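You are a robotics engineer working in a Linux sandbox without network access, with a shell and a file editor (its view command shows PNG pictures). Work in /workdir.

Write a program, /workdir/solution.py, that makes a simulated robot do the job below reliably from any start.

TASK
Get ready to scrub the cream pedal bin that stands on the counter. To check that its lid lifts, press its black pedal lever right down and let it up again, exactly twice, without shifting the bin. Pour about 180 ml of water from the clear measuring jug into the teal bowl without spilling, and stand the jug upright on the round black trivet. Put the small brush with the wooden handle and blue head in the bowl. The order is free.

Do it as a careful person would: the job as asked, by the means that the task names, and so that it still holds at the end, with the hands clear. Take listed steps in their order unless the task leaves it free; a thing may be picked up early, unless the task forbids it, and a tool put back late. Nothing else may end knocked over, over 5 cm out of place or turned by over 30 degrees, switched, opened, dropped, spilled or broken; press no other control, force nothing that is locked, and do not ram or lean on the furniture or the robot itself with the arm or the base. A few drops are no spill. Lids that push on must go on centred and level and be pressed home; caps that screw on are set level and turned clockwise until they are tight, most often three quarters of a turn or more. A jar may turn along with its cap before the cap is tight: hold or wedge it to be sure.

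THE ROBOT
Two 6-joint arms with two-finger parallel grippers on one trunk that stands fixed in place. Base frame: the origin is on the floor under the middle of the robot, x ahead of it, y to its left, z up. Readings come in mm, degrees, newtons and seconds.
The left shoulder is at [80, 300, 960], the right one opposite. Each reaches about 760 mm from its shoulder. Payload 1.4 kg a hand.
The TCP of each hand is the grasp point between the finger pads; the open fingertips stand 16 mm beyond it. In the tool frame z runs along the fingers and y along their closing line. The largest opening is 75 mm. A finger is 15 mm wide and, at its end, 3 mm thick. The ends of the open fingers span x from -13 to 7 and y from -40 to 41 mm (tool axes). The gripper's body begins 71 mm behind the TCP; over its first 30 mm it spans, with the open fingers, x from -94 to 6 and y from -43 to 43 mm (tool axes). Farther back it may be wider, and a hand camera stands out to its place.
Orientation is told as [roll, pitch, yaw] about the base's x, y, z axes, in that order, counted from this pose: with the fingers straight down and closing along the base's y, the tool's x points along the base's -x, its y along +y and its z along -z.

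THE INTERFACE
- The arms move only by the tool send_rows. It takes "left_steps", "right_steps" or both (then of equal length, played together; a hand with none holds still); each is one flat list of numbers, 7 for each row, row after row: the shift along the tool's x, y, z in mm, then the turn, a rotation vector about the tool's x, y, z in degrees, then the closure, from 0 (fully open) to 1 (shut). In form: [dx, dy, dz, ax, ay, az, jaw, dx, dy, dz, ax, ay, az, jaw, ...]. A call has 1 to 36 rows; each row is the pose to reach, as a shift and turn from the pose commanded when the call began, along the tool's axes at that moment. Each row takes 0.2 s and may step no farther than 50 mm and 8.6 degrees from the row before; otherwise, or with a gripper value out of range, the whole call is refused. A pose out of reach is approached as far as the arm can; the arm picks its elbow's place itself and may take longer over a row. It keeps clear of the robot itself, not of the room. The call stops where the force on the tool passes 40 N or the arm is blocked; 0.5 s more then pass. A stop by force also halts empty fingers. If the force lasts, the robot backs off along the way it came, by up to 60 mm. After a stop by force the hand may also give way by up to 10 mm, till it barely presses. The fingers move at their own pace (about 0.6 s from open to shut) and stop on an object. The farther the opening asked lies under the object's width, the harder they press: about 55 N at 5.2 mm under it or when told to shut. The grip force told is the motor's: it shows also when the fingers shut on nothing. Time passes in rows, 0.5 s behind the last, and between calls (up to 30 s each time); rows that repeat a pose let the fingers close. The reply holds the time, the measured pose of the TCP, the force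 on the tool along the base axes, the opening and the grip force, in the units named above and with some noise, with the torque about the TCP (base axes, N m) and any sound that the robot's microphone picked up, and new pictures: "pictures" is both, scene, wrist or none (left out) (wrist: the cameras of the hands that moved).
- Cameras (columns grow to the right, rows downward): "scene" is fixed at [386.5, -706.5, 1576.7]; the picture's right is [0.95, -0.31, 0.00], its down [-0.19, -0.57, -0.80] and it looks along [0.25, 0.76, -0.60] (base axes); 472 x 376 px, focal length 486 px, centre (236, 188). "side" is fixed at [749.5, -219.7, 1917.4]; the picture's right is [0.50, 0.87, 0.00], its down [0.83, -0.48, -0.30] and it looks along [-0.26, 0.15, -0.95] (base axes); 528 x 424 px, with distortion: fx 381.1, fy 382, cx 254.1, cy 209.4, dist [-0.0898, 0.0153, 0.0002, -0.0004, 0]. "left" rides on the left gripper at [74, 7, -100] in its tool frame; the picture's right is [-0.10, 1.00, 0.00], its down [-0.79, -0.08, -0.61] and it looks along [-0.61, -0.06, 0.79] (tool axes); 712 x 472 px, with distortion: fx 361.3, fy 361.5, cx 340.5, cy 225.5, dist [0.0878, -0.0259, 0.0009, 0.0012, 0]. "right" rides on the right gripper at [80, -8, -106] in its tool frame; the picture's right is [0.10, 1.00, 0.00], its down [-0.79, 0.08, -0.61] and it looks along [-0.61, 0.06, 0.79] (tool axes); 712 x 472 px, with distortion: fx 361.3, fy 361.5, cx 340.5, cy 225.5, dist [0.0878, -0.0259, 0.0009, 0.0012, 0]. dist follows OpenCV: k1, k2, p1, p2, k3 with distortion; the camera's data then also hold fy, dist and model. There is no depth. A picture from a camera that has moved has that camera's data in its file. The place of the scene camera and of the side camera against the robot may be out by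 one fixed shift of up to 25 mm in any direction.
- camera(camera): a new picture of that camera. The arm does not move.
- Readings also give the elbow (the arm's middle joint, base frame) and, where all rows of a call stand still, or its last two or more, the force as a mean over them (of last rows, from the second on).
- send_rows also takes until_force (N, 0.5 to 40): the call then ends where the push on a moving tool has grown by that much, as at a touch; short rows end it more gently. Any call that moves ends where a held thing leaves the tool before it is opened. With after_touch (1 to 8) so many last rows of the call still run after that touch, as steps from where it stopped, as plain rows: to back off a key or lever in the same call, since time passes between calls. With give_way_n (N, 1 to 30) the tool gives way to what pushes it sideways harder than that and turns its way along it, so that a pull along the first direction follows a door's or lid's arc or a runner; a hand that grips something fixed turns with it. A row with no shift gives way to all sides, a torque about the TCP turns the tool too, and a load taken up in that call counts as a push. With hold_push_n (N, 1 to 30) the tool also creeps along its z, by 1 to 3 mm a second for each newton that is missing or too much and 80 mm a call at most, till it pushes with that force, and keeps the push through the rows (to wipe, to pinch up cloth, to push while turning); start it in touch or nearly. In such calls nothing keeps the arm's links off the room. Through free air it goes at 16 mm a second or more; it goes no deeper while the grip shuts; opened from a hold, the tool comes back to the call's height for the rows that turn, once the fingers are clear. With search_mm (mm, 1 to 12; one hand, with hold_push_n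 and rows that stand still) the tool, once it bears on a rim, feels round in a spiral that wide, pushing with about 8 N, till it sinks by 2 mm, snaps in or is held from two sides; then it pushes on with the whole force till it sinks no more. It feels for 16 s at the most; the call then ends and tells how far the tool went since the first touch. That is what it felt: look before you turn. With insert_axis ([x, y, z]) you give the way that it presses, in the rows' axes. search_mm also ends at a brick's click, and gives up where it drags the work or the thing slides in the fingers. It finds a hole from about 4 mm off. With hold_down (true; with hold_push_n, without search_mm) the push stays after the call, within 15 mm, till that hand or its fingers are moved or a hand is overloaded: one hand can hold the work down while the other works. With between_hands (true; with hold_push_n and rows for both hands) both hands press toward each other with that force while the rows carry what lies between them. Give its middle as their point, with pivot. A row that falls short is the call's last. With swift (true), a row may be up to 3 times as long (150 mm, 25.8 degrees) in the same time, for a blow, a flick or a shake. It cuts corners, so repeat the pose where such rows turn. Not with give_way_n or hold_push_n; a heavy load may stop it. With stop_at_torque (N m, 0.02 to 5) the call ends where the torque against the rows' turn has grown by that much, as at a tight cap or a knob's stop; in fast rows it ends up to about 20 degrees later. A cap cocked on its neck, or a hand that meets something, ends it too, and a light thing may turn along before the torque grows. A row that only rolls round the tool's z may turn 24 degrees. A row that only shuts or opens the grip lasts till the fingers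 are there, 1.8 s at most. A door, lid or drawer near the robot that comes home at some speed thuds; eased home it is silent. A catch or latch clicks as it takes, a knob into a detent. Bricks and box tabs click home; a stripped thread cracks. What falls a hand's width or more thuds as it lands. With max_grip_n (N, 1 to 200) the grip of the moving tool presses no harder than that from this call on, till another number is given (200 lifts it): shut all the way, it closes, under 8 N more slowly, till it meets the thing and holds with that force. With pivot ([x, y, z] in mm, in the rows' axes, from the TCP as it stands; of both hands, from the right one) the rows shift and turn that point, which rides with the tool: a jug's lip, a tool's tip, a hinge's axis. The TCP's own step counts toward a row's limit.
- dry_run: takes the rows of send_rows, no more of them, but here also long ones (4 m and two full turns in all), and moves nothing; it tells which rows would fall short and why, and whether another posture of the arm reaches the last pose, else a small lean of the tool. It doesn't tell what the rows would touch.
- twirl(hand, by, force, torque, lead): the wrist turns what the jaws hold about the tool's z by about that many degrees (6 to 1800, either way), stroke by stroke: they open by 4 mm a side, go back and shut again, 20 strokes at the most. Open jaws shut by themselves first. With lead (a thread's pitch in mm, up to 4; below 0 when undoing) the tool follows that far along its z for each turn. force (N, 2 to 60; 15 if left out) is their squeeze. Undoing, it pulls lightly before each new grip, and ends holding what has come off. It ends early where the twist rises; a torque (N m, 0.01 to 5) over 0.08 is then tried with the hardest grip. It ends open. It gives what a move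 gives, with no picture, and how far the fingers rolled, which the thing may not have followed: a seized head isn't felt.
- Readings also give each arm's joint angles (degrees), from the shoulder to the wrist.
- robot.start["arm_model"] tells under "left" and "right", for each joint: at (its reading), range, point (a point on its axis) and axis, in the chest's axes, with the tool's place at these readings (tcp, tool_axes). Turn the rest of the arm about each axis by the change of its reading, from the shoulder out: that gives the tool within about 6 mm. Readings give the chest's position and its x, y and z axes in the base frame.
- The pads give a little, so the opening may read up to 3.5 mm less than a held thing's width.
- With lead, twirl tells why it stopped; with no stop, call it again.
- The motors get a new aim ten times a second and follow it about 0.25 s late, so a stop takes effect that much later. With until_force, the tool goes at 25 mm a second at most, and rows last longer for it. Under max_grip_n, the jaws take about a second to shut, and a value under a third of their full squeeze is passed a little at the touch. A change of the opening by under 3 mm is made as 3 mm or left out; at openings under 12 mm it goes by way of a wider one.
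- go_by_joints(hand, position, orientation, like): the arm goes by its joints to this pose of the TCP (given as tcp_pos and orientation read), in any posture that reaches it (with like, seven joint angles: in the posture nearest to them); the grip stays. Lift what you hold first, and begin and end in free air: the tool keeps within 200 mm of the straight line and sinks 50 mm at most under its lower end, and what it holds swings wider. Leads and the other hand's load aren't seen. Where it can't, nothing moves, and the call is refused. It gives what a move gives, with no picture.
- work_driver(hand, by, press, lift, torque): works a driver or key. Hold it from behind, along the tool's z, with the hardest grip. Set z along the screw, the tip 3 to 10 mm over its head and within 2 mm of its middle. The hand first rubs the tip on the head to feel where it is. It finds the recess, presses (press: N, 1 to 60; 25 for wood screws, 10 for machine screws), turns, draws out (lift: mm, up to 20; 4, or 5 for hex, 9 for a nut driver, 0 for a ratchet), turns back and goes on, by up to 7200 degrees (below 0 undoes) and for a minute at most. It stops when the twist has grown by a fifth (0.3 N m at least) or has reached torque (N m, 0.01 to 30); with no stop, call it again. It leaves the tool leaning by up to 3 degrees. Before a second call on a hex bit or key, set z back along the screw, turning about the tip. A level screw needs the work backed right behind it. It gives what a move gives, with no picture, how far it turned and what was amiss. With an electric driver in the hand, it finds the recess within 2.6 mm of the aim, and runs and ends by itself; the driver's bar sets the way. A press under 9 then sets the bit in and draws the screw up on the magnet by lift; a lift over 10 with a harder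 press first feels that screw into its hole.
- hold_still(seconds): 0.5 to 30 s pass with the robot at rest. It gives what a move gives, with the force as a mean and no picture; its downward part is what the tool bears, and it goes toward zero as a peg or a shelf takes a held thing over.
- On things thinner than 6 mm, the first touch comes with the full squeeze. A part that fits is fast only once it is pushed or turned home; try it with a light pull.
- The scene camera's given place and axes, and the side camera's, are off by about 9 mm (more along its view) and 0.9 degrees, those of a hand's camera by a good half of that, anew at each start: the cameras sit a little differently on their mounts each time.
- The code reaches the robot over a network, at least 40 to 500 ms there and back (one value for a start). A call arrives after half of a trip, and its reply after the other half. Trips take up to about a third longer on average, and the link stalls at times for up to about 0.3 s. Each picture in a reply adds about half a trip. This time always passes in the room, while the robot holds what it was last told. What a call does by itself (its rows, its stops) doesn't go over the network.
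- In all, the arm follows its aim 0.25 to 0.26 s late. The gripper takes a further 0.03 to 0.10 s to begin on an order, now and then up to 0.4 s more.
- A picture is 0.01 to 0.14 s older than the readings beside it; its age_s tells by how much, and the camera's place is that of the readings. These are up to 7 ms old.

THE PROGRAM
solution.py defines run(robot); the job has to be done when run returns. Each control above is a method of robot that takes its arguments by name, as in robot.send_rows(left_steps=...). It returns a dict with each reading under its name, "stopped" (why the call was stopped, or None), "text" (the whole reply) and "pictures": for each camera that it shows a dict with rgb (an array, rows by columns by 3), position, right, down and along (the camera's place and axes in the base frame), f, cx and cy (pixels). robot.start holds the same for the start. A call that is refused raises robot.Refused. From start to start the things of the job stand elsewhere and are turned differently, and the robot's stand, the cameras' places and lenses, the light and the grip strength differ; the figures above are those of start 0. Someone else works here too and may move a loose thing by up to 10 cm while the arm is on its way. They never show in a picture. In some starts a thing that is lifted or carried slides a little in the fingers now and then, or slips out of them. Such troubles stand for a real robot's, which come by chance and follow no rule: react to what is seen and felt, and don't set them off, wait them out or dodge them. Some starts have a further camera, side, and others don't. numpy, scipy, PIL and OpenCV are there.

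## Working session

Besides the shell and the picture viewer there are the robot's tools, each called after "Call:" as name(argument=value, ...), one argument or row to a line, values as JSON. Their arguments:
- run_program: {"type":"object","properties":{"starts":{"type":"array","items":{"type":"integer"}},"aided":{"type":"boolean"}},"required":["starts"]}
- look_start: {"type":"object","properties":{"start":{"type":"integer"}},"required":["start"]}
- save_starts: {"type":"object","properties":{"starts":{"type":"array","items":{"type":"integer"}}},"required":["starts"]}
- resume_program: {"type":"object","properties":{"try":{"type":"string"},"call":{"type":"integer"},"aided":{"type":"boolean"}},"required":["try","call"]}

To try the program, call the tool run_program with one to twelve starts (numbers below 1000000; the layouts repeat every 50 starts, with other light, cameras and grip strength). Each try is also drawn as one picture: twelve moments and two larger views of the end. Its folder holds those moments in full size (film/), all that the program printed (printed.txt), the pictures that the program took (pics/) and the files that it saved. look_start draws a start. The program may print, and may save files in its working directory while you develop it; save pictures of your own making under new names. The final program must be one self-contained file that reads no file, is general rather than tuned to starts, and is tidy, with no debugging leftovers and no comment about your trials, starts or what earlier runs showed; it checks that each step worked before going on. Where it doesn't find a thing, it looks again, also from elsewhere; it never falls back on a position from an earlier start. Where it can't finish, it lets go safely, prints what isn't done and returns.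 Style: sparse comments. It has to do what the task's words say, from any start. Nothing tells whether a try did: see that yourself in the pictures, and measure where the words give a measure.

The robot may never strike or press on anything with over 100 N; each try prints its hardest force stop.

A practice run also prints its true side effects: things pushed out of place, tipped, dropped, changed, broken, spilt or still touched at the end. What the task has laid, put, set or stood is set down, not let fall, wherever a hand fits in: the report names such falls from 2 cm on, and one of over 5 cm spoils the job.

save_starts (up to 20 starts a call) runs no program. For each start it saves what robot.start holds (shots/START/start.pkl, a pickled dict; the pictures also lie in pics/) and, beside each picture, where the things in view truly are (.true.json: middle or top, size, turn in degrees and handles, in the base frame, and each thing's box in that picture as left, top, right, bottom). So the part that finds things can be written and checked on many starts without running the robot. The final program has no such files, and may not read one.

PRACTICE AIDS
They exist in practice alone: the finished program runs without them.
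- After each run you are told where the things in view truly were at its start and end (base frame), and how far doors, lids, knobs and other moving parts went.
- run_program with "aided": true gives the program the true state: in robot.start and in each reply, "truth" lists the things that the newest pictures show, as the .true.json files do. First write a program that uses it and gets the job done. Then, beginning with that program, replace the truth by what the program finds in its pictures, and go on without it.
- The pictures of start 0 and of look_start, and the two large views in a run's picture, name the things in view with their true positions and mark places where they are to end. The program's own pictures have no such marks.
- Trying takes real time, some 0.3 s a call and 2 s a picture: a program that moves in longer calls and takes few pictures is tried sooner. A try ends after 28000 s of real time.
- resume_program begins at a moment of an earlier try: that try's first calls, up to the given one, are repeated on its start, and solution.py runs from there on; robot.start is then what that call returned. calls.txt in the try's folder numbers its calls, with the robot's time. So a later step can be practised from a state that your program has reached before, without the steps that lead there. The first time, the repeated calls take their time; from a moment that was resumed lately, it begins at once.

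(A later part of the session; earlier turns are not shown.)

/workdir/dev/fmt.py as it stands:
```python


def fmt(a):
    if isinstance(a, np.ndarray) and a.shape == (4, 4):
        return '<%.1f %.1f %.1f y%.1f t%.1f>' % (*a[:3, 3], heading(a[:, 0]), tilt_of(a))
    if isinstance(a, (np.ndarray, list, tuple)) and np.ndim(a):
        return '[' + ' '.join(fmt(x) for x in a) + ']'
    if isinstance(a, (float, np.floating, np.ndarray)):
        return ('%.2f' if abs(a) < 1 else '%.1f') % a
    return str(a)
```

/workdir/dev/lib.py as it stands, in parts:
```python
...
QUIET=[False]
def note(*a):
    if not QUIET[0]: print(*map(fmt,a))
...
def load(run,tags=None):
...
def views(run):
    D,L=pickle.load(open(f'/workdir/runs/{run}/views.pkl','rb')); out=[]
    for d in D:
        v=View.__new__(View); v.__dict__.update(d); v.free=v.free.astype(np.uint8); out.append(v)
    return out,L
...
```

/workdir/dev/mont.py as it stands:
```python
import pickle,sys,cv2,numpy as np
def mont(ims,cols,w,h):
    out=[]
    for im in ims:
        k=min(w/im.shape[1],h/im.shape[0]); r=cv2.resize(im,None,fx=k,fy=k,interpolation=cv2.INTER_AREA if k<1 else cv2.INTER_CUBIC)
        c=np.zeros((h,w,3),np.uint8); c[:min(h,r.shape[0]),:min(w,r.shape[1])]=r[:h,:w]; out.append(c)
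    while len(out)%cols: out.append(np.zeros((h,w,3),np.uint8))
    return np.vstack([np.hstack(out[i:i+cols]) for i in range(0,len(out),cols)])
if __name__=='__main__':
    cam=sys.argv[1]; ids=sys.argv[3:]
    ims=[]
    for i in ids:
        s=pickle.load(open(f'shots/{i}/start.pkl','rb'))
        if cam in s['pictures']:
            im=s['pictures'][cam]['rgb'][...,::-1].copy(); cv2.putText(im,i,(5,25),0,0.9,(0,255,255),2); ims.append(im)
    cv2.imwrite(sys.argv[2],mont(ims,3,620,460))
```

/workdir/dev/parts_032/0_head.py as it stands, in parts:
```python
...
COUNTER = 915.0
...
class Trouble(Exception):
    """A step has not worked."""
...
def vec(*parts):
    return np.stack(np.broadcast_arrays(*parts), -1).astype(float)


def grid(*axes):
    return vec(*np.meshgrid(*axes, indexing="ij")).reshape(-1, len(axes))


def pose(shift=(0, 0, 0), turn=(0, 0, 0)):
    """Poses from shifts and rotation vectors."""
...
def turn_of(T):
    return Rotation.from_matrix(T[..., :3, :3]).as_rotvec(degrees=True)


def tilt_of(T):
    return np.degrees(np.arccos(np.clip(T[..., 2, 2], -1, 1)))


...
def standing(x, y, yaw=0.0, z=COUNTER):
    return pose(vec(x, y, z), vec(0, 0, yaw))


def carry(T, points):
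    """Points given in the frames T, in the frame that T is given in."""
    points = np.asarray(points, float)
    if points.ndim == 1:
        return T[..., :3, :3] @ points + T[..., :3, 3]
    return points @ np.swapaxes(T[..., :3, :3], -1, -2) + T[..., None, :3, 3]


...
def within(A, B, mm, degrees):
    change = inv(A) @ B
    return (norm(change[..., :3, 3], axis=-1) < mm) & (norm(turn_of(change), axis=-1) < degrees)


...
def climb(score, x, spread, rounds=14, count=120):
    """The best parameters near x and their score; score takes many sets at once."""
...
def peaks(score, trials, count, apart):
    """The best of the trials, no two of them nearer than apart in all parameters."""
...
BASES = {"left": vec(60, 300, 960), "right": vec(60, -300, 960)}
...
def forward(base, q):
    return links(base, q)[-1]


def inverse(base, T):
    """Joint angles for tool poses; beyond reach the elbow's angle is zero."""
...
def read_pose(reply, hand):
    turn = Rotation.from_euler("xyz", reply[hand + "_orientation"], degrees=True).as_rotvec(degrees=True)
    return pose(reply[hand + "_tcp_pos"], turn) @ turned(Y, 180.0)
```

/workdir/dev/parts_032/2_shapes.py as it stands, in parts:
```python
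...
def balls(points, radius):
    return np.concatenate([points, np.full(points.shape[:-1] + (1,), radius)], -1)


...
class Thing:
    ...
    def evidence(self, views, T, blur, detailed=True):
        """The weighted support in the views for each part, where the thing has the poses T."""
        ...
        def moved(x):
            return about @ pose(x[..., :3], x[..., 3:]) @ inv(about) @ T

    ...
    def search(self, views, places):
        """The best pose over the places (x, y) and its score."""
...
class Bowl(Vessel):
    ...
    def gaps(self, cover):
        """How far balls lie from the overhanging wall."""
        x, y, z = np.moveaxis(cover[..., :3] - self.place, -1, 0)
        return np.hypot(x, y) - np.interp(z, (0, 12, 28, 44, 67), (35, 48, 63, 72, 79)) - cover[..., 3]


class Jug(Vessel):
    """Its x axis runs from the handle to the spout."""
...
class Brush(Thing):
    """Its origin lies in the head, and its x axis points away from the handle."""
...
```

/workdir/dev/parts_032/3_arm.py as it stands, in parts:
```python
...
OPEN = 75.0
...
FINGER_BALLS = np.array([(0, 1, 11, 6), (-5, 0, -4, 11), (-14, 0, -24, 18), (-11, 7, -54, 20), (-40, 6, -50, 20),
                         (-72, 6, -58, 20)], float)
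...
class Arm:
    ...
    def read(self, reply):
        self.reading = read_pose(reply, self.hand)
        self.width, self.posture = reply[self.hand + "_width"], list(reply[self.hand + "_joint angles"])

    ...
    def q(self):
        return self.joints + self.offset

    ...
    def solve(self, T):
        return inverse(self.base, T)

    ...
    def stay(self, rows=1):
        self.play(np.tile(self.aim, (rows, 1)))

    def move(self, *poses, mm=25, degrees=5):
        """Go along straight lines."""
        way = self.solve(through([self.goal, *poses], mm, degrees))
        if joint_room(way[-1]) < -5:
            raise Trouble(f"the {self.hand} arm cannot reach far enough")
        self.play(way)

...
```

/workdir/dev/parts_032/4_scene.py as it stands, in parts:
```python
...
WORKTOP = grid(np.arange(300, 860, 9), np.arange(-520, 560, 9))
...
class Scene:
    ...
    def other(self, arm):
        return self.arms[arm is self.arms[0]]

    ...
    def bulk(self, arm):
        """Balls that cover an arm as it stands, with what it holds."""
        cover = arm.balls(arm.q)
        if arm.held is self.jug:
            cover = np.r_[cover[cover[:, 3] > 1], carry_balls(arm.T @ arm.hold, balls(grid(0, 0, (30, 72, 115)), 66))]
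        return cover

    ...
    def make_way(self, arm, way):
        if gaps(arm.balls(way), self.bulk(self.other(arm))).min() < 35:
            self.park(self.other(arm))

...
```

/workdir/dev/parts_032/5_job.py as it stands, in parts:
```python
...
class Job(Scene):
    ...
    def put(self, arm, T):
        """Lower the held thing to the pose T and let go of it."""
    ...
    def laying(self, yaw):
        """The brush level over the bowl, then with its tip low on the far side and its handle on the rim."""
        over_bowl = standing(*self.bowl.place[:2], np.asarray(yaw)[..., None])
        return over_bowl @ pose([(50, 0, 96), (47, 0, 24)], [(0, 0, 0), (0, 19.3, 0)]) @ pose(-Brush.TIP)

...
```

```bash
cd /workdir/dev; cat > t60.py <<'E'
from lib import *
V,L=views(sys.argv[1]); a,b=int(sys.argv[2]),int(sys.argv[3]); names=sys.argv[4:] or ['jug']
for i in range(a,min(b,len(L))):
    n,k,r=L[i]; j=[x for x in r.get('truth') or [] if any(m in x['name'] for m in names) and 'centre' in x]; h=k.get('hand','right')
    T=forward(k['base'],k['q']) if 'q' in k else None
    print(i+1,n[:4],r.get('t'),h[:1],fmt(T) if T is not None else '',fmt(forward(k['base'],k['aim'])) if 'q' in k else '',r.get(h+'_width'),r.get(h+'_ft_force'),*['%.0f,%.0f,%.0f y%.0f t%.0f'%(*x['centre'],x['yaw'],x['tilt']) for x in j], fmt(k['trim']) if 'trim' in k else '')
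E
python t60.py 032_start70 166 190 brush bowl
```

```text
167 came None r   None None 580,30,949 y-90 t0 548,72,1018 y-31 t3 
168 send 378.5 l <483.4 96.5 1033.9 y149.7 t141.8> <479.7 90.4 1028.3 y150.0 t139.8> 16.0 [5.4, -2.6, 2.5] 580,30,949 y-90 t0 541,62,1020 y-31 t2 [-2.5 -2.2 2.5 -2.5 2.0 -2.5]
169 send 379.6 l <482.7 97.6 1036.0 y149.8 t141.4> <479.7 90.4 1028.3 y150.0 t139.8> 16.0 [3.2, -1.1, -0.3] 580,30,949 y-90 t0 540,62,1023 y-31 t2 [-2.5 -2.5 2.5 -2.5 2.5 -2.5]
170 send 380.8 l <482.7 97.5 1036.1 y149.8 t141.4> <479.7 90.4 1028.3 y150.0 t139.8> 16.0 [2.0, -0.7, 0.0] 580,30,949 y-90 t0 540,62,1023 y-31 t2 [-2.5 -2.5 2.5 -2.5 2.5 -2.5]
171 send 381.9 l <482.7 97.5 1036.2 y149.8 t141.4> <479.7 90.4 1028.3 y150.0 t139.8> 16.0 [1.9, -0.1, -0.2] 580,30,949 y-90 t0 540,62,1023 y-31 t2 [-2.5 -2.5 2.5 -2.5 2.5 -2.5]
172 send 383.1 l <482.7 97.6 1036.2 y149.8 t141.4> <479.7 90.4 1028.3 y150.0 t139.8> 16.0 [2.6, -1.2, -0.5] 580,30,949 y-90 t0 540,62,1023 y-31 t2 [-2.5 -2.5 2.5 -2.5 2.5 -2.5]
173 send 384.2 l <482.7 97.6 1036.3 y149.8 t141.4> <479.7 90.4 1028.3 y150.0 t139.8> 16.0 [1.8, -1.2, -0.4] 580,30,949 y-90 t0 540,62,1023 y-31 t2 [-2.5 -2.5 2.5 -2.5 2.5 -2.5]
174 send 385.4 l <482.7 97.6 1036.3 y149.8 t141.4> <479.7 90.4 1028.3 y150.0 t139.8> 16.0 [2.3, -0.8, -0.5] 580,30,949 y-90 t0 540,62,1023 y-31 t2 [-2.5 -2.5 2.5 -2.5 2.5 -2.5]
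175 came None r   None None 580,30,949 y-90 t0 540,62,1023 y-31 t2 
176 send 389.8 l <515.2 89.6 1045.3 y148.7 t153.1> <491.1 82.2 1025.5 y150.0 t159.1> 16.0 [-10.1, 3.6, -5.2] 587,30,949 y-93 t0 558,60,990 y-32 t18 [-0.30 -0.30 0.30 -0.30 0.30 -0.30]
177 send 391.1 l <506.9 82.0 1023.8 y149.3 t157.2> <491.1 82.2 1025.5 y150.0 t159.1> 16.0 [7.8, -4.4, 0.1] 596,29,949 y-96 t0 558,52,991 y-31 t17 [-2.1 -0.79 2.5 0.28 1.4 -2.5]
178 send 392.3 l <498.1 82.8 1036.5 y149.2 t156.8> <491.1 82.2 1025.5 y150.0 t159.1> 16.0 [6.1, -2.8, 1.4] 596,29,949 y-96 t0 549,53,1005 y-31 t17 [-2.5 -2.5 2.5 0.28 1.5 -2.5]
179 send 393.5 l <494.6 84.2 1036.9 y149.1 t157.3> <491.1 82.2 1025.5 y150.0 t159.1> 16.0 [-1.9, 1.1, -3.2] 596,29,949 y-96 t0 546,54,1005 y-31 t18 [-2.5 -2.5 2.5 -0.66 1.5 -2.5]
180 send 394.6 l <494.5 84.1 1038.1 y149.0 t157.2> <491.1 82.2 1025.5 y150.0 t159.1> 16.0 [5.0, -2.7, 2.3] 596,29,949 y-96 t0 546,54,1006 y-31 t18 [-2.5 -2.5 2.5 -1.5 1.5 -2.5]
181 send 395.8 l <494.9 84.1 1038.5 y149.1 t157.1> <491.1 82.2 1025.5 y150.0 t159.1> 16.0 [2.5, -1.6, -0.3] 596,29,949 y-96 t0 546,54,1006 y-31 t18 [-2.5 -2.5 2.5 -2.5 1.5 -2.5]
182 send 396.9 l <494.8 84.1 1038.5 y149.1 t157.1> <491.1 82.2 1025.5 y150.0 t159.1> 16.0 [3.3, -0.4, -0.1] 596,29,949 y-96 t0 546,54,1006 y-31 t18 [-2.5 -2.5 2.5 -2.5 1.5 -2.5]
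183 send 398.1 l <494.9 84.1 1038.5 y149.1 t157.1> <491.1 82.2 1025.5 y150.0 t159.1> 16.0 [4.0, -2.2, 2.3] 596,29,949 y-96 t0 546,54,1006 y-31 t18 [-2.5 -2.5 2.5 -2.5 1.5 -2.5]
184 send 402.0 l <492.5 89.8 1018.0 y149.1 t158.6> <491.1 82.2 1008.5 y150.0 t159.1> 16.0 [-4.1, 2.1, -2.7] 596,29,949 y-96 t0 543,56,986 y-31 t19 [-1.6 -1.6 1.6 -1.6 0.97 -1.6]
185 came None r   None None 596,29,949 y-96 t0 543,56,986 y-31 t19 
186 send 404.5 l <493.6 89.0 1015.8 y149.1 t158.5> <491.1 82.2 1008.5 y150.0 t159.1> 24.0 [5.0, -3.4, 2.4] 596,29,949 y-96 t0 544,57,979 y-32 t31 [-1.6 -1.6 1.6 -1.6 0.97 -1.6]
187 send 406.7 l <493.6 89.2 1020.3 y149.1 t158.1> <491.1 82.2 1008.5 y150.0 t159.1> 45.0 [-2.3, 0.7, -1.4] 596,29,949 y-96 t0 544,57,979 y-32 t31 [-1.6 -1.6 1.6 -1.6 0.97 -1.6]
188 send 409.6 l <476.1 114.0 1084.5 y149.6 t140.2> <465.8 96.8 1079.9 y150.0 t139.8> 45.0 [-0.9, -0.1, -3.6] 596,29,949 y-96 t0 544,57,979 y-32 t31 [-0.23 -0.23 0.23 -0.23 0.14 -0.23]
189 send 411.3 l <460.3 111.7 1100.2 y148.8 t145.7> <450.8 93.4 1095.2 y150.0 t145.6> 75.0 [-2.6, 2.3, -3.4] 596,29,949 y-96 t0 544,57,979 y-32 t31 [-0.13 -0.13 0.13 -0.13 0.08 -0.13]
190 came None r   None None 596,29,949 y-96 t0 544,57,979 y-32 t31 
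```

```bash
cd /workdir/dev; cat > t62.py <<'E'
from lib import *
V,L=views(sys.argv[1]); h=sys.argv[2]
for i,(n,k,r) in enumerate(L[:int(sys.argv[3])]):
    if k.get('hand')==h and 'q' in k: print(i+1,n[:4],fmt(k['aim']),fmt(k['q']-k['aim']),fmt(k['trim']) if abs(k['trim']).max()>.3 else '', [l[:150] for l in r['text'].splitlines() if any(w in l for w in('short','reach','command','clear'))])
E
python t62.py 032_start70 left 136
```

```text
1 send [0.00 -15.9 76.8 94.1 -0.00 0.00] [-0.03 -0.37 0.43 -0.20 0.01 -0.03]  []
3 send [0.00 -15.9 76.8 94.1 0.00 0.00] [-0.06 -0.33 0.35 -0.16 0.02 -0.05]  []
5 send [14.7 -30.4 100.6 78.9 -19.6 44.3] [-0.18 -0.42 0.30 -0.16 0.40 -0.27]  []
7 send [-28.6 -15.4 68.5 95.6 11.1 -32.5] [-0.10 -0.07 0.63 -0.40 -0.11 -0.11]  []
9 send [-53.3 2.8 66.6 97.5 33.8 -67.3] [-0.17 -0.19 0.53 -0.45 -0.49 -0.20]  []
11 send [-57.3 8.4 60.7 87.0 20.3 -57.9] [-0.04 -0.14 0.40 -0.32 0.29 0.04]  []
13 send [0.00 -15.9 76.8 94.1 -0.00 -0.00] [-0.24 -0.33 -0.09 0.18 0.35 -0.31]  []
25 send [7.5 -13.3 81.6 73.7 -17.8 21.4] [-0.44 -0.08 0.25 0.10 0.60 -0.29]  []
29 send [-10.4 -11.8 105.5 31.8 8.8 -6.2] [0.16 0.11 -0.08 0.24 -0.43 0.15]  []
30 send [-10.4 -11.8 105.5 31.8 8.8 -6.2] [0.14 0.12 -0.06 0.21 -0.41 0.14]  []
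32 send [-9.0 0.78 102.6 22.0 7.7 -5.5] [0.06 -0.34 0.48 0.24 0.12 0.08]  []
33 send [-9.0 0.78 102.6 22.0 7.7 -5.5] [0.04 0.07 -0.32 0.03 0.06 0.08] [0.00 0.28 -0.39 -0.19 -0.09 0.00] []
34 send [-9.0 0.78 102.6 22.0 7.7 -5.5] [-0.11 0.12 -0.32 -0.21 0.20 0.03] [0.00 0.28 -0.39 -0.22 -0.14 0.00] []
35 send [-9.0 0.78 102.6 22.0 7.7 -5.5] [0.01 0.10 -0.24 -0.19 -0.05 -0.07] [0.01 0.28 -0.39 -0.22 -0.30 0.00] []
36 send [-9.0 0.78 102.6 22.0 7.7 -5.5] [0.05 0.10 -0.23 -0.19 -0.08 -0.05] [0.01 0.28 -0.39 -0.22 -0.30 0.00] []
37 send [-9.0 0.78 102.6 22.0 7.7 -5.5] [-0.05 0.06 -0.19 0.11 0.01 -0.03] [0.01 0.28 -0.20 -0.22 -0.30 0.00] []
39 send [-8.9 2.6 103.2 19.5 7.7 -5.4] [0.06 0.15 -0.18 0.21 -0.20 0.06]  []
40 send [-8.9 3.2 104.7 17.4 7.7 -5.4] [0.12 0.09 0.25 -0.48 -0.33 0.13]  []
41 send [-8.9 5.4 108.9 11.0 7.7 -5.4] [0.03 -0.16 0.20 0.26 -0.05 0.14]  []
42 send [-8.9 2.5 102.9 20.0 7.7 -5.4] [0.02 0.33 0.24 -0.39 -0.03 0.20]  []
43 send [-8.9 2.6 103.2 19.5 7.7 -5.4] [0.02 0.21 -0.03 -0.09 0.06 0.16]  []
44 send [-8.9 3.2 104.7 17.4 7.7 -5.4] [0.09 -0.09 0.26 -0.09 -0.15 -0.01]  []
45 send [-8.9 5.4 108.9 11.0 7.7 -5.4] [-0.12 -0.02 -0.24 0.97 0.08 0.12]  []
46 send [-8.9 2.5 102.9 20.0 7.7 -5.4] [0.15 0.24 0.17 -0.22 0.13 0.16]  []
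47 send [-10.4 -11.8 105.5 31.8 8.8 -6.2] [0.08 -0.01 0.10 -0.60 -0.23 0.11]  []
50 send [-22.5 24.0 31.6 91.3 -9.8 14.6] [0.07 -0.14 0.19 -0.30 0.18 -0.16]  []
71 send [-6.6 5.6 52.2 89.6 -27.0 35.4] [0.12 0.03 -0.01 0.41 0.00 0.11]  []
95 send [-62.7 27.5 53.4 55.7 23.8 -23.1] [-0.07 -0.42 0.57 0.17 -0.20 0.05]  []
97 send [-38.5 24.9 57.2 54.0 -23.0 22.1] [0.06 -0.06 0.44 -0.65 0.19 -0.16]  []
113 send [-45.9 35.1 37.1 64.3 -9.8 10.2] [0.04 -0.17 0.18 -0.27 -0.43 0.03]  []
117 send [-28.5 32.6 28.1 85.0 -0.83 1.2] [0.27 -0.16 0.86 -0.80 -0.44 0.41]  []
127 send [-53.2 30.3 52.4 71.0 31.3 -46.4] [0.69 -0.23 -0.01 0.53 -1.3 1.4]  ['left hand out of reach, approached as far as the arm can: row 8 (row 8: the arm would meet the other arm; short by 5.0 mm and 1.0 degrees)']
128 send [-53.2 30.3 52.4 71.0 31.3 -46.4] [0.66 -0.19 -0.05 0.56 -1.3 1.4]  []
129 send [-53.2 30.3 52.4 71.0 31.3 -46.4] [0.63 -0.21 -0.00 0.53 -1.3 1.3] [-0.53 0.00 0.04 -0.45 1.0 -1.1] []
130 send [-53.2 30.3 52.4 71.0 31.3 -46.4] [0.63 -0.21 -0.03 0.55 -1.3 1.3] [-1.0 0.00 0.04 -0.88 2.0 -2.1] ['left hand out of reach, approached as far as the arm can: row 1 (row 1: the arm would meet the other arm; short by 3.0 mm and 1.0 degrees)']
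131 send [-53.2 30.3 52.4 71.0 31.3 -46.4] [0.63 -0.21 -0.03 0.55 -1.3 1.3] [-1.5 0.00 0.06 -1.3 2.5 -2.5] ['left hand out of reach, approached as far as the arm can: row 1 (row 1: the arm would meet the other arm; short by 4.0 mm and 1.0 degrees)']
132 send [-53.2 30.3 52.4 71.0 31.3 -46.4] [0.63 -0.21 -0.03 0.55 -1.3 1.3] [-2.0 0.00 0.08 -1.8 2.5 -2.5] ['left hand out of reach, approached as far as the arm can: row 1 (row 1: the arm would meet the other arm; short by 5.0 mm and 1.0 degrees)']
133 send [-53.2 30.3 52.4 71.0 31.3 -46.4] [0.61 -0.20 -0.07 0.60 -1.3 1.3] [-2.5 0.00 0.11 -2.2 2.5 -2.5] ['left hand out of reach, approached as far as the arm can: row 1 (row 1: the arm would meet the other arm; short by 5.0 mm and 1.0 degrees)']
134 send [-53.2 30.3 52.4 71.0 31.3 -46.4] [0.57 -0.31 0.07 0.28 -1.2 1.3] [-2.5 0.08 0.17 -2.5 2.5 -2.5] []
135 send [-53.2 30.3 52.4 71.0 31.3 -46.4] [0.57 -0.14 0.33 -0.06 -1.1 1.2] [-2.5 0.33 0.17 -2.5 2.5 -2.5] []
```

```bash
cd /workdir/dev; cat > logs.py <<'E'
import pickle,glob,os,sys
def log(run):
    lp=f'/tmp/{run}.log.pkl'
    if not os.path.exists(lp): pickle.dump(pickle.load(open(f'/workdir/runs/{run}/views.pkl','rb'))[1],open(lp,'wb'))
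    return pickle.load(open(lp,'rb'))
def runs(*pre): return [os.path.basename(os.path.dirname(p)) for a in pre for p in sorted(glob.glob(f'/workdir/runs/{a}*/views.pkl'))]
E
cat > t63.py <<'E'
from lib import *
from logs import *
for run in runs('02[5-9]','03'):
    try: L=log(run)
    except Exception as e: print(run,'bad'); continue
    for i,(n,k,r) in enumerate(L):
        t=[l[:170] for l in r['text'].splitlines() if any(w in l for w in('short','reach','command','clear'))]
        if t: print(run,i+1,n[:4],t[0].replace('approached as far as the arm can',''))
L=log('032_start70'); print(L[126][2]['text'][:1500]); print([k for k in L[126][2]])
E
python t63.py
```

```text
028_start77 110 send right hand out of reach, : row 6 (row 6: joint 4 at its end (1 is at the shoulder); short by 9.0 mm and 2.0 degrees)
031_start64 166 send right hand out of reach, : row 10 (row 10: the arm would meet the other arm; short by 4.0 mm and 0.0 degrees)
032_start105 108 go_b stopped (right hand): the held thing left the tool; the commanded pose is now the measured one
032_start108 126 send left hand out of reach, : row 8 (row 8: the arm would meet the robot's body; short by 3.0 mm and 1.0 degrees)
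032_start70 127 send left hand out of reach, : row 8 (row 8: the arm would meet the other arm; short by 5.0 mm and 1.0 degrees)
032_start70 130 send left hand out of reach, : row 1 (row 1: the arm would meet the other arm; short by 3.0 mm and 1.0 degrees)
032_start70 131 send left hand out of reach, : row 1 (row 1: the arm would meet the other arm; short by 4.0 mm and 1.0 degrees)
032_start70 132 send left hand out of reach, : row 1 (row 1: the arm would meet the other arm; short by 5.0 mm and 1.0 degrees)
032_start70 133 send left hand out of reach, : row 1 (row 1: the arm would meet the other arm; short by 5.0 mm and 1.0 degrees)
032_start70 176 send left hand out of reach, : row 10 (row 10: joint 4 at its end (1 is at the shoulder); short by 3.0 mm and 3.0 degrees)
t: 321.9
left_tcp_pos: [399.6, -55.9, 1009.4]
left_orientation: [-2.0, -42.1, -0.3]
left_ft_force: [3.6, -5.7, 2.1]
left_torque: [0.03, 0.1, -0.09]
left_width: 75.0
left_gripper_force: 0.1
left_joint angles: [53.3, 29.4, 0.0, 66.1, 54.3, 121.0, 43.7]
left_elbow: [149.1, 180.0, 1190.0]
left hand out of reach, approached as far as the arm can: row 8 (row 8: the arm would meet the other arm; short by 5.0 mm and 1.0 degrees)
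right_tcp_pos: [323.5, -189.4, 1117.9]
right_orientation: [6.0, -32.8, 33.4]
right_ft_force: [1.0, 0.9, 1.7]
right_torque: [-0.01, -0.08, -0.03]
right_width: 75.0
right_gripper_force: 0.0
right_joint angles: [16.3, -8.3, 0.0, 82.8, 75.5, 75.0, -14.8]
right_elbow: [41.9, -305.1, 1220.9]
left joints allow a turn about the tool's z of: [0.0, -70.0]
chest position: [-0.0, -0.0, 960.2]
chest axes: [[1.0, 0.0, 0.0], [0.0, 1.0, 0.0], [0.0, 0.0, 1.0]]
['stopped', 'text', 't', 'left_tcp_pos', 'left_orientation', 'left_ft_force', 'left_torque', 'left_width', 'left_gripper_force', 'left_joint angles', 'left_elbow', 'left hand out of reach, approached as far as the arm can', 'right_tcp_pos', 'right_orientation', 'right_ft_force', 'right_torque', 'right_width', 'right_gripper_force', 'right_joint angles', 'right_elbow', "left joints allow a turn about the tool's z of", 'chest position', 'chest axes', 'truth']
```

```bash
cd /workdir/dev; cat > t63.py <<'E'
from lib import *
from logs import *
class A(Arm):
    def __init__(s,h): s.hand=h; s.base=BASES[h]; s.held=None; s.offset=np.zeros(6)
out=[]
for run in runs('02[5-9]','03'):
    L=log(run); a,b=A('left'),A('right')
    for i,(n,k,r) in enumerate(L):
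        if n=='camera': continue
        a.read(r); b.read(r); ba,bb=a.balls(a.q),b.balls(b.q); g=gaps(ba,bb)
        t=[l[-90:] for l in r['text'].splitlines() if 'short' in l]
        if g.min()<48 or t: out.append((round(g.min()),run,i+1,g.argmin(),gaps(bb,ba).argmin(),t,(fmt(inverse(BASES[k['hand']],read_pose(r,k['hand']))),fmt(k['aim']),fmt(read_pose(r,k['hand']))) if t else ''))
for o in sorted(out)[:60]: print(*o)
E
python t63.py
```

```text
11 031_start64 165 11 14 [] 
12 031_start64 164 11 14 [] 
15 030_start56 47 11 5 [] 
15 031_start64 166 10 14 ['rm can: row 10 (row 10: the arm would meet the other arm; short by 4.0 mm and 0.0 degrees)'] ('[40.8 24.8 52.6 72.9 -10.8 20.6]', '[41.3 24.1 56.6 69.8 -10.9 18.4]', '<419.0 -11.4 1025.6 y-163.1 t148.6>')
15 031_start64 169 10 14 [] 
15 031_start69 46 11 5 [] 
16 031_start64 168 10 14 [] 
18 030_start50 50 11 5 [] 
21 031_start65 47 11 5 [] 
21 032_start73 47 11 5 [] 
22 029_start59 47 11 5 [] 
28 029_start54 48 11 4 [] 
28 031_start62 47 11 5 [] 
29 028_start17 54 11 5 [] 
29 030_start60 46 11 5 [] 
31 031_start68 52 11 5 [] 
33 030_start53 49 11 5 [] 
33 031_start64 170 11 5 [] 
33 032_start105 51 6 3 [] 
33 032_start72 49 11 5 [] 
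34 031_start66 137 11 3 [] 
34 032_start118 52 11 5 [] 
36 028_start26 203 11 2 [] 
36 030_start51 155 11 1 [] 
38 028_start58 107 11 5 [] 
38 028_start58 123 15 5 [] 
38 028_start77 112 9 5 [] 
38 030_start57 154 22 5 [] 
38 030_start57 155 22 5 [] 
38 030_start57 156 23 5 [] 
38 031_start64 45 11 5 [] 
39 030_start51 47 11 5 [] 
39 030_start60 151 9 5 [] 
39 032_start105 125 15 3 [] 
39 032_start108 120 11 5 [] 
40 028_start77 106 11 5 [] 
40 030_start53 160 11 3 [] 
40 031_start63 140 11 5 [] 
40 031_start64 159 10 5 [] 
40 031_start69 152 9 5 [] 
40 032_start124 164 11 5 [] 
40 032_start71 52 11 5 [] 
40 032_start71 172 18 5 [] 
40 032_start71 173 18 5 [] 
41 030_start57 27 10 5 [] 
41 030_start57 33 23 5 [] 
41 031_start64 161 10 5 [] 
41 031_start64 162 10 5 [] 
41 031_start66 143 11 5 [] 
41 032_start108 49 11 5 [] 
41 032_start70 127 18 5 [' arm can: row 8 (row 8: the arm would meet the other arm; short by 5.0 mm and 1.0 degrees)'] ('[-53.3 29.3 52.5 68.0 30.9 -43.7]', '[-53.2 30.3 52.4 71.0 31.3 -46.4]', '<399.6 -55.9 1009.4 y179.7 t137.9>')
41 032_start70 128 18 5 [] 
41 032_start70 129 18 5 [] 
41 032_start70 130 18 5 [' arm can: row 1 (row 1: the arm would meet the other arm; short by 3.0 mm and 1.0 degrees)'] ('[-53.4 29.4 52.5 68.0 31.0 -43.8]', '[-53.2 30.3 52.4 71.0 31.3 -46.4]', '<399.3 -56.2 1009.3 y179.7 t137.9>')
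41 032_start70 131 18 5 [' arm can: row 1 (row 1: the arm would meet the other arm; short by 4.0 mm and 1.0 degrees)'] ('[-53.4 29.4 52.5 68.0 31.0 -43.8]', '[-53.2 30.3 52.4 71.0 31.3 -46.4]', '<399.3 -56.2 1009.3 y179.7 t137.9>')
41 032_start70 132 18 5 [' arm can: row 1 (row 1: the arm would meet the other arm; short by 5.0 mm and 1.0 degrees)'] ('[-53.4 29.4 52.5 68.0 31.0 -43.8]', '[-53.2 30.3 52.4 71.0 31.3 -46.4]', '<399.3 -56.2 1009.3 y179.7 t137.9>')
41 032_start70 133 18 5 [' arm can: row 1 (row 1: the arm would meet the other arm; short by 5.0 mm and 1.0 degrees)'] ('[-53.4 29.4 52.4 68.1 31.0 -43.8]', '[-53.2 30.3 52.4 71.0 31.3 -46.4]', '<399.2 -56.3 1009.4 y179.7 t137.9>')
41 032_start70 134 18 5 [] 
41 032_start70 135 18 5 [] 
41 032_start71 174 18 5 [] 
```

```bash
cd /workdir/dev; sed -i 's/sorted(out)\[:60\]/[o for o in out if o[5] and "other arm" not in o[5][0]]/' t63.py; python t63.py; python - <<'E'
import pickle
s=pickle.load(open('/workdir/shots/0/start.pkl','rb'))
for j in s['arm_model']['left']['joints'] if 'joints' in s['arm_model']['left'] else s['arm_model']['left'].items(): print(j)
E
python t62.py 028_start77 right 300 | awk '$1>104' | cut -c1-150 | head -30
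```

```text
61 028_start77 110 16 5 [' row 6 (row 6: joint 4 at its end (1 is at the shoulder); short by 9.0 mm and 2.0 degrees)'] ('[40.6 1.2 55.8 100.9 -0.50 9.6]', '[32.9 -4.3 73.3 94.6 -0.83 2.8]', '<274.8 -108.4 1122.3 y-149.8 t157.9>')
90 032_start108 126 11 24 ["m can: row 8 (row 8: the arm would meet the robot's body; short by 3.0 mm and 1.0 degrees)"] ('[-93.4 17.7 47.0 91.0 40.2 -47.4]', '[-94.5 19.0 46.5 91.7 39.2 -56.3]', '<119.2 -96.9 1105.0 y139.7 t134.1>')
226 032_start70 176 23 5 ['ow 10 (row 10: joint 4 at its end (1 is at the shoulder); short by 3.0 mm and 3.0 degrees)'] ('[-25.7 46.6 9.1 93.3 -1.5 7.1]', '[-27.1 45.5 16.0 97.6 -1.0 2.7]', '<516.8 81.2 1055.2 y146.0 t149.0>')
('at', [0.29, 26.72, 0.0, 93.16, 59.99, 89.65, -0.22])
('range', [[-148.0, 173.0], [-88.0, 118.0], [0.0, 0.0], [2.0, 175.0], [-88.0, 88.0], [2.0, 178.0], [-118.0, 118.0]])
('point', [[60.0, 300.0, -40.9], [80.0, 299.9, 0.0], [80.0, 299.9, 0.0], [198.7, 299.3, 235.8], [441.0, 298.0, 165.8], [480.7, 297.9, 91.8], [441.3, 297.8, 56.5]])
('axis', [[0.0, 0.0, -1.0], [0.0051, 1.0, 0.0], [0.0, 0.0, 0.0], [0.0051, 1.0, 0.0], [0.0051, 1.0, 0.0], [1.0, -0.0051, 0.0022], [-0.0021, 0.0062, 1.0]])
('slides', [False, False, False, False, False, False, False])
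('tcp', [397.5, 297.4, -74.6])
('tool_axes', [[-1.0, 0.0089, -0.0022], [0.0089, 0.9999, -0.0062], [0.0021, -0.0062, -1.0]])
106 send [24.2 9.2 50.8 88.3 14.2 -21.8] [0.17 -0.04 -0.03 0.65 -0.02 0.20]  []
110 send [32.9 -4.3 73.3 94.6 -0.83 2.8] [8.3 5.6 -18.0 2.8 0.53 4.5]  ['right hand out of reach, approached as far as the arm can: row 6 (row 6: join
112 send [53.4 -21.7 110.2 52.2 -30.9 32.1] [7.2 6.6 -14.2 -0.44 -2.9 1.9]  []
114 send [-35.0 -20.0 80.0 85.0 0.00 0.00] [10.3 -1.6 -3.6 2.8 3.7 10.2]  []
142 send [-35.0 -20.0 80.0 85.0 0.00 0.00] [10.1 -1.7 -3.4 2.8 3.8 10.0]  []
```

```bash
cd /workdir/dev; cat mock.py; cat > t63.py <<'E'
from lib import *
from logs import *
class A(Arm):
    def __init__(s,h): s.hand=h; s.base=BASES[h]; s.held=None; s.offset=np.zeros(6)
out=[]
for run in runs('02[5-9]','03'):
    L=log(run)
    for i,(n,k,r) in enumerate(L):
        if n=='camera' or 'hand' not in k: continue
        a=A(k['hand']); a.read(r); b=a.balls(a.q); g=np.hypot(b[:,0],b[:,1])-b[:,3]
        out.append((round(g.min()),run,i+1,g.argmin(),fmt(b[g.argmin()]),'body' in r['text']))
for o in sorted(out)[:14]: print(*o)
E
python t63.py
```

```text
exec(open("/workdir/dev/lib.py").read())
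import traceback
W={}; TRACE=[]
class MockRobot:
    class Refused(Exception): pass
    def __init__(s,n): s.start=pickle.load(open(f'/workdir/shots/{n}/start.pkl','rb'))
    def send_rows(s,**k):
        (n,rows),=k.items(); r=np.array(rows).reshape(-1,7); assert len(r)<=36 and 0<=r[0,6]<=1
        P=np.r_[np.eye(4)[None],pose(r[:,:3],r[:,3:6])]; D=inv(P[:-1])@P[1:]; assert norm(D[:,:3,3],axis=1).max()<50 and norm(turn_of(D),axis=1).max()<8.6
        W['rows']+=len(r); return dict(stopped=None,mock=1)
_read=Arm.read
def read(self,reply):
    if 'mock' not in reply: return _read(self,reply)
    m=self.aim-self.offset; self.reading=forward(BASES[self.hand],m-droop(m)); self.width=self.opening
    if self.opening==0 and W.get('taking'): self.width=W['taking'].widths[0]+4
Arm.read=read
_take=Job.take
def take(self,arm,thing,*a): W['taking']=thing; _take(self,arm,thing,*a)
Job.take=take
_put=Job.put
def put(self,arm,T): W[arm.held.name]=T; _put(self,arm,T)
Job.put=put
def look(self,arm,anchored=True):
    v=View.__new__(View); v.T=arm.T@arm.mount; return v
Scene.look=look
Thing.search=lambda s,*a,**k:(W[s.name],.4)
Thing.refine=lambda s,v,T,*a,**k:((T if a else W[s.name]),.4)
Thing.evidence=lambda s,v,T,*a,**k:-norm((T-W[s.name])[...,:3,3],axis=-1)[...,None]*np.ones(2)
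Thing.in_hand=lambda s,*a:None
Jug.water=lambda s,*a:250.
def bw(s,*a): return W['levels'].pop(0) if W['levels'] else 180.
Bowl.water=bw
def survey(self):
    for arm in self.arms:
        p,yaw,lean,roll=SURVEY[0]; arm.move(pose((-10,0,max(0,COUNTER+55-arm.T[2,3])))@arm.T,tool(p*vec(1,arm.side,1),yaw,lean,roll))
        v=View(self.robot.start['pictures'][arm.hand]); v.joints,v.width=arm.joints,75; arm.adopt(v); arm.blank=v
    for t in self.things: t.T=W[t.name]
Scene.survey=survey
def note(*a): TRACE.append(' '.join(map(fmt,a)))
def pedal(a): return ''
def world(n,seed):
    t=start_truth(n); W.clear(); W.update(rows=0,levels=[130.] if seed>9 else [],jug=standing(*t['jug']),bowl=standing(*t['bowl']),trivet=standing(*t['trivet']),bin=standing(*t['bin']),brush=standing(*t['brush'])@pose(74*X))
    if not seed: return ''
    r=np.random.default_rng(seed*100+n); C=dict(jug=Jug,bowl=Bowl,trivet=Trivet,brush=Brush,bin=Bin); name=['jug','bowl','trivet','brush'][seed%4]
    sol=lambda k,T:np.array([(*carry(T,(x,y,0))[:2],rad) for x,y,rad,h in C[k].solids])
    oth=np.concatenate([sol(k,W[k]) for k in C if k!=name])
    for i in range(999):
        a=r.uniform(0,360); d=r.uniform(40,100)*vec(cos(a),sin(a),0); T=pose(d)@W[name]; s=sol(name,T)
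        if (cdist(s[:,:2],oth[:,:2])-s[:,2:]-oth[:,2]).min()>0 and (s[:,0]-s[:,2]).min()>t['bowl'][0]-(200 if name=='brush' else 180) and (s[:,0]+s[:,2]).max()<t['bowl'][0]+185: W[name]=T; return f'{name}{d[:2].round()}'
    return 'none'
if __name__=='__main__':
  for seed in eval(sys.argv[2]):
    for n in eval(sys.argv[1]):
        try: w=world(n,seed)
        except KeyError: continue
        TRACE.clear(); t=time.time(); out=[]; _print=print; print=lambda *a:out.append(a[0])
        try: run(MockRobot(n))
        except Exception: out.append(traceback.format_exc()[-600:])
        print=_print
        tr=[l for l in TRACE if l.startswith('TROUBLE')]; shown=min([float(l.split()[3]) for l in TRACE if l.startswith('look_at')]); rt=max(int(l.split()[2]) for l in TRACE if l.startswith('route'))
        if out or tr or len(sys.argv)>3: print(n,seed,w,'%.0fs'%(time.time()-t),W['rows'],'shown',shown,'route',rt,sorted(set(tr)),[o for o in out if 'Not done' not in o])
        if sys.argv[-1]=='v': print('\n'.join(TRACE))
2 032_start108 126 19 [0.41 -17.7 1123.3 16.0] True
50 032_start105 239 19 [64.6 15.7 1099.7 16.0] False
51 032_start105 241 19 [65.0 14.9 1100.1 16.0] False
62 028_start77 91 27 [109.5 25.7 1237.7 50.0] False
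74 032_start105 129 17 [101.6 50.9 1324.3 40.0] False
76 031_start66 126 26 [121.1 33.5 1230.1 50.0] False
85 032_start73 139 26 [130.3 34.3 1224.1 50.0] False
92 032_start124 139 26 [138.5 29.0 1248.9 50.0] False
100 031_start64 103 27 [140.8 53.0 1232.5 50.0] False
101 032_start108 61 27 [137.8 62.5 1336.8 50.0] False
104 032_start108 118 27 [151.3 27.9 1305.6 50.0] False
106 029_start59 90 27 [147.6 50.6 1311.8 50.0] False
106 032_start105 307 19 [98.6 72.6 1156.8 16.0] False
107 032_start105 305 19 [99.0 72.7 1154.5 16.0] False
```

View /workdir/start0/pics/000_side.png

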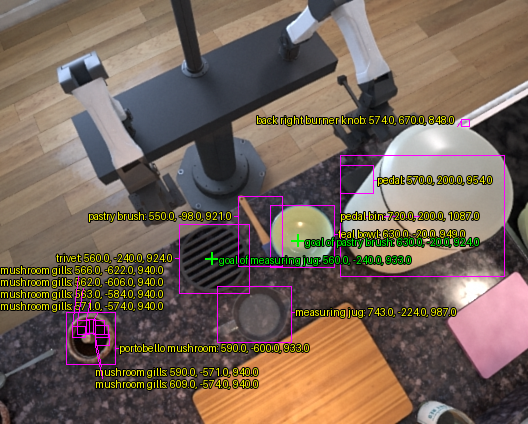

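```bash
cd /workdir/dev; cat > t64.py <<'E'
from lib import *
from logs import *
E=[]
for run in runs('029','03'):
    L=log(run); n=0; last=None
    for i,(c,k,r) in enumerate(L):
        same='aim' in k and last is not None and np.allclose(k['aim'],last['aim'])
        if same: n+=1
        else:
            if n>=7:
                D=inv(forward(last['base'],last['aim']))@forward(last['base'],last['q']); E.append((round(norm(D[:3,3]),1),round(norm(turn_of(D)),1),run,i,last['held']))
            n=0
        last=k if 'aim' in k else None
for e in sorted(E): print(*e)
print('largest errors after any move')
E=[]
for run in runs('029','03'):
    if run.endswith('70'): continue
    for i,(c,k,r) in enumerate(log(run)):
        if 'aim' in k:
            D=inv(forward(k['base'],k['aim']))@forward(k['base'],k['q']); E.append((round(norm(D[:3,3]),1),round(norm(turn_of(D)),1),run,i+1,k['held']))
for e in sorted(E)[-12:]: print(*e)
E
python t64.py
```

```text
0.7 0.1 031_start69 167 None
0.9 0.1 032_start108 216 None
1.3 0.3 032_start70 107 jug
1.4 0.7 032_start70 154 None
2.8 0.9 032_start70 144 None
3.2 1.3 032_start70 135 None
13.7 2.2 032_start70 183 brush
largest errors after any move
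8.6 0.9 032_start71 54 None
8.7 0.8 031_start63 160 brush
8.9 1.2 030_start57 116 jug
9.1 1.5 031_start66 113 jug
9.4 1.6 032_start118 123 jug
9.5 1.6 030_start56 154 jug
9.7 1.2 030_start51 200 brush
9.8 1.1 030_start51 78 jug
10.4 1.2 032_start105 80 jug
11.2 1.4 030_start57 133 jug
12.9 0.2 031_start64 176 None
32.3 6.0 032_start105 111 jug
```

```bash
cd /workdir/dev; cat > /tmp/e.py <<'E'
import sys; sys.path.insert(0,'/workdir/dev'); from ed import F
F(0).r("""LOWEST = vec(-100, -70, 18, -74, -88, -118)
HIGHEST = vec(100, 118, 158, 101, 88, 118)""","""LOWEST = vec(-100, -70, 18, -70, -83, -109)
HIGHEST = vec(100, 114, 158, 97, 83, 109)""")
f=F(3)
f.r("""        finger = FINGER_BALLS + vec(0, (self.width if opening is None else opening) / 2, 0, 0)
""","""        finger = FINGER_BALLS + vec(0, (self.width if self.held else opening) / 2, 0, 0)
""").r("def balls(self, q, opening=None):","def balls(self, q, opening=OPEN):")
f.r("""        if reply["stopped"]:
            self.resume()
            raise Trouble(reply["stopped"])

    def resume(self):
        \"\"\"A stop leaves the ordered pose unknown, so order one outright.\"\"\"""","""        if reply["stopped"] or "out of reach" in reply["text"]:
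            nearly_there = within(self.goal, self.T, 9, 3)
            self.resume()
            if reply["stopped"] or not nearly_there:
                raise Trouble(reply["stopped"] or f"the {self.hand} arm fell short")

    def resume(self):
        \"\"\"A call that ends short leaves the ordered pose unknown, so order one outright.\"\"\"""")
f.r("""            self.stay()

    def grip""","""            self.stay()
        if not within(self.goal, self.T, mm + 4, degrees + 1.5):
            self.resume()
            raise Trouble(f"the {self.hand} arm does not get to its aim")

    def grip""")
f=F(4)
f.r("""PARKED = vec(35, -20, 80, 85, 0, 0)
""","""PARKED = vec(35, -20, 80, 85, 0, 0)
MAST = (0, 0, 35, 2000)
""").r("""        \"\"\"Cylinders that cover the things, with a wide berth for those that have moved.\"\"\"""","""        \"\"\"Cylinders that cover the robot's mast and the things, with a wide berth for those that have moved.\"\"\"""")
f.r("for top in [carry(thing.T, (x, y, height))]]","for top in [carry(thing.T, (x, y, height))]] + [MAST]")
f.r("self.bulk(self.other(arm))).min(-1) - 10)","self.bulk(self.other(arm))).min(-1) - 25)")
f.r("self.bulk(self.other(arm))).min() < 35:","self.bulk(self.other(arm))).min() < 55:")
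f.r("gaps(arm.balls(q[able], OPEN), keep_off).min(1) > 36]","gaps(arm.balls(q[able]), keep_off).min(1) > 57]")
f.r("""            T, score = thing.search(views[-4:], WORKTOP[near])
""","""            T, score = thing.search(views[-4:], WORKTOP[near])
            if thing.handled and score < thing.enough + 0.08:
                leaning = thing.search(views[-4:], WORKTOP[norm(WORKTOP - around[:2, 3], axis=1) < 70], True)
                note("leaning", thing.name, *leaning, score)
                T, score = leaning if leaning[1] > score + 0.05 else (T, score)
""")
f=F(5)
f.r("""        arm.move(pose(15 * Z) @ hand, mm=5, degrees=2)
""","""        self.make_way(arm, arm.solve(np.array([hand, *way_out])))
        arm.move(pose(15 * Z) @ hand, mm=5, degrees=2)
""")
f.r("""        arm.held, arm.rest = thing, (arm.goal @ arm.hold)[2, 3]
""","""        arm.held, arm.rest, thing.handled = thing, (arm.goal @ arm.hold)[2, 3], True
""")
f.r("""        x, y, yaw = grid((-10, 0, 10), (-10, 0, 10), np.arange(-180, 180, 10)).T
""","""
        # The trivet may overhang the counter's edge, so the weight goes just beyond its middle.
        x, y, yaw = grid(9, (-7, 0, 7), np.arange(-180, 180, 10)).T
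""").r("30) - 0.3 * np.hypot(x, y)","30) - 0.4 * abs(y)")
f.r("""        return over_bowl @ pose([(50, 0, 96), (47, 0, 24)], [(0, 0, 0), (0, 19.3, 0)]) @ pose(-Brush.TIP)""",
"""        return over_bowl @ pose(vec((50, 47, 47), 0, (96, 39, 24)), vec(0, (0, 19.3, 19.3), 0)) @ pose(-Brush.TIP)""")
f.r("self.put(arm, self.laying(yaw)[1])","self.put(arm, self.laying(yaw)[-1])")
f=F(2)
f.r("        self.lost = False\n","        self.lost = self.handled = False\n")
f.r("""        about, x = T if about is None else about, np.zeros(6)
""","""        about, x = T if about is None else about, np.zeros(6)
        if doubt is None:
            doubt = self.doubt + vec(0, 0, 1, 0.7, 0.7, 0) * (tilt_of(T) > 0.01)
""").r("spread = blur * (self.doubt if doubt is None else doubt) + 1e-6","spread = blur * doubt + 1e-6")
f.r("""    def search(self, views, places):
        \"\"\"The best pose over the places (x, y) and its score.\"\"\"
        def body_fit(x):
            return self.evidence(views, standing(*x.T, 0, self.floor), 3.0, False).mean(-1)
""","""    def search(self, views, places, leaning=False):
        \"\"\"The best pose over the places (x, y) and its score; a leaning thing rests partly on another.\"\"\"
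        def resting(x):
            middle = self.marks[:, 2].mean() * Z
            return pose(x[..., :3] + middle, vec(x[..., 3], x[..., 4], 0)) @ pose(-middle)

        def body_fit(x):
            return self.evidence(views, resting(x), 3.0, False).mean(-1) - 0.002 * norm(x[:, 3:], axis=1)
""")
f.r("""        for place in peaks(body_fit, places, 3, 25):
            spot = standing(*climb(body_fit, place, (4, 4), 5, 40)[0], 0, self.floor)
""","""        rests = grid(COUNTER + vec(3, 15), *[(-12, -6, 0, 6, 12)] * 2) if leaning else [(self.floor, 0, 0)]
        for start in peaks(body_fit, np.array([(*place, *rest) for place in places for rest in rests]), 3, 25):
            spot = resting(climb(body_fit, start, (4, 4, 4 * leaning, 2 * leaning, 2 * leaning), 5, 40 + 40 * leaning)[0])
""")
E
python /tmp/e.py; cat > t65.py <<'E'
from lib import *
QUIET[0]=True
for run,idx,around,floor in (('032_start105',range(24,60,2),standing(551,-80,-80),915),('032_start108',range(37,57,2),standing(441,-220,-40,933),933)):
    V,L=views(run)
    for i in idx:
        if V[i].tag not in('pouring','standing'): continue
        j=Jug(); j.T=around; j.floor=floor; t=time.time(); vs=V[i:i+2]
        T0,s0=j.search(vs,WORKTOP[norm(WORKTOP-around[:2,3],axis=1)<150]); t1=time.time()
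        T,s=j.search(vs,WORKTOP[norm(WORKTOP-around[:2,3],axis=1)<70],True)
        print(i,fmt(T0),round(s0,2),fmt(T),round(s,2),'%.1f %.1f'%(t1-t,time.time()-t1))
    del V
E
python t65.py
```

```text
24 <563.9 -82.7 915.1 y-83.9 t0.0> 0.15 <551.3 -88.2 931.2 y-81.5 t7.9> 0.32 3.5 2.9
26 <565.6 -83.7 915.6 y-160.8 t0.0> 0.24 <551.4 -88.9 931.1 y-81.6 t8.4> 0.4 2.0 2.1
28 <543.0 -193.6 914.2 y39.1 t0.0> 0.2 <551.6 -90.7 931.3 y-79.5 t8.7> 0.4 2.9 2.0
30 <576.7 -75.4 916.1 y-75.1 t0.0> 0.18 <554.3 -91.5 930.3 y-78.9 t9.2> 0.35 3.7 2.1
32 <562.8 -97.4 916.6 y-97.2 t0.0> 0.23 <556.0 -94.7 920.9 y-101.7 t5.9> 0.29 3.5 3.8
34 <558.1 -99.5 916.0 y118.8 t0.0> 0.17 <508.4 -89.4 910.8 y-52.4 t8.7> 0.22 3.6 3.6
36 <565.0 -94.0 914.0 y-45.9 t0.0> 0.21 <550.3 -88.1 931.5 y-80.1 t7.9> 0.31 3.5 3.1
38 <577.7 -178.6 913.8 y54.2 t0.0> 0.22 <551.7 -88.9 931.3 y-82.0 t8.4> 0.37 3.3 3.3
40 <612.7 26.9 915.0 y-117.3 t0.0> 0.17 <550.9 -90.9 931.8 y-80.6 t9.1> 0.43 3.3 2.1
42 <577.6 -59.3 915.4 y-26.4 t0.0> 0.18 <552.8 -91.4 931.4 y-81.4 t9.2> 0.33 3.6 3.0
44 <552.4 -15.7 914.0 y-35.4 t0.0> 0.22 <551.2 -85.7 931.3 y163.7 t7.5> 0.26 2.9 3.5
46 <557.1 -100.5 916.3 y118.0 t0.0> 0.18 <553.6 -95.1 917.7 y118.5 t1.7> 0.21 3.9 3.9
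48 <592.5 -11.3 915.7 y-78.9 t0.0> 0.16 <551.0 -89.0 931.1 y-81.7 t7.5> 0.3 3.6 3.3
50 <559.3 -81.6 916.2 y-153.5 t0.0> 0.19 <551.5 -88.7 931.2 y-81.7 t8.2> 0.39 4.7 2.4
52 <625.7 -25.2 913.6 y55.2 t0.0> 0.16 <551.2 -90.2 931.2 y-79.7 t8.6> 0.45 3.5 2.5
54 <622.1 -184.3 914.9 y-39.2 t0.0> 0.22 <551.6 -90.7 931.5 y-79.0 t9.1> 0.41 2.4 2.6
56 <577.9 -45.8 915.7 y-138.1 t0.0> 0.2 <548.1 -90.3 932.4 y-81.5 t7.7> 0.4 3.8 2.5
58 <556.0 -94.9 915.6 y134.6 t0.0> 0.15 <554.3 -96.2 914.8 y136.9 t3.3> 0.18 4.7 4.0
37 <426.2 -227.9 932.4 y-51.2 t0.0> 0.2 <432.6 -226.3 932.0 y-44.7 t7.1> 0.42 3.6 2.3
39 <423.2 -229.3 932.6 y-38.6 t0.0> 0.22 <430.7 -226.6 932.4 y-44.4 t6.7> 0.34 4.0 3.3
41 <438.1 -211.8 932.9 y-43.0 t0.0> 0.27 <430.8 -225.9 932.8 y-44.9 t7.0> 0.35 4.0 2.5
43 <419.9 -227.0 935.6 y-45.7 t0.0> 0.2 <432.8 -225.5 932.2 y-46.3 t7.8> 0.5 4.0 3.7
45 <424.1 -215.3 932.3 y-46.1 t0.0> 0.19 <433.8 -226.9 931.7 y-49.6 t8.4> 0.38 4.7 2.4
47 <423.1 -222.2 935.2 y12.3 t0.0> 0.18 <432.4 -225.4 932.3 y-44.7 t7.5> 0.33 4.9 2.6
49 <423.6 -229.6 932.4 y-39.9 t0.0> 0.2 <431.8 -226.5 932.3 y-44.3 t6.9> 0.34 3.8 2.7
51 <426.0 -225.0 935.0 y-40.9 t0.0> 0.2 <432.1 -224.5 932.2 y-45.1 t7.5> 0.42 6.4 3.9
53 <421.8 -241.8 935.7 y-45.8 t0.0> 0.25 <431.5 -227.5 932.2 y-46.2 t7.2> 0.51 3.7 2.2
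55 <425.4 -219.3 934.0 y-49.7 t0.0> 0.25 <431.7 -225.3 932.5 y-44.2 t7.1> 0.41 4.1 2.4
```

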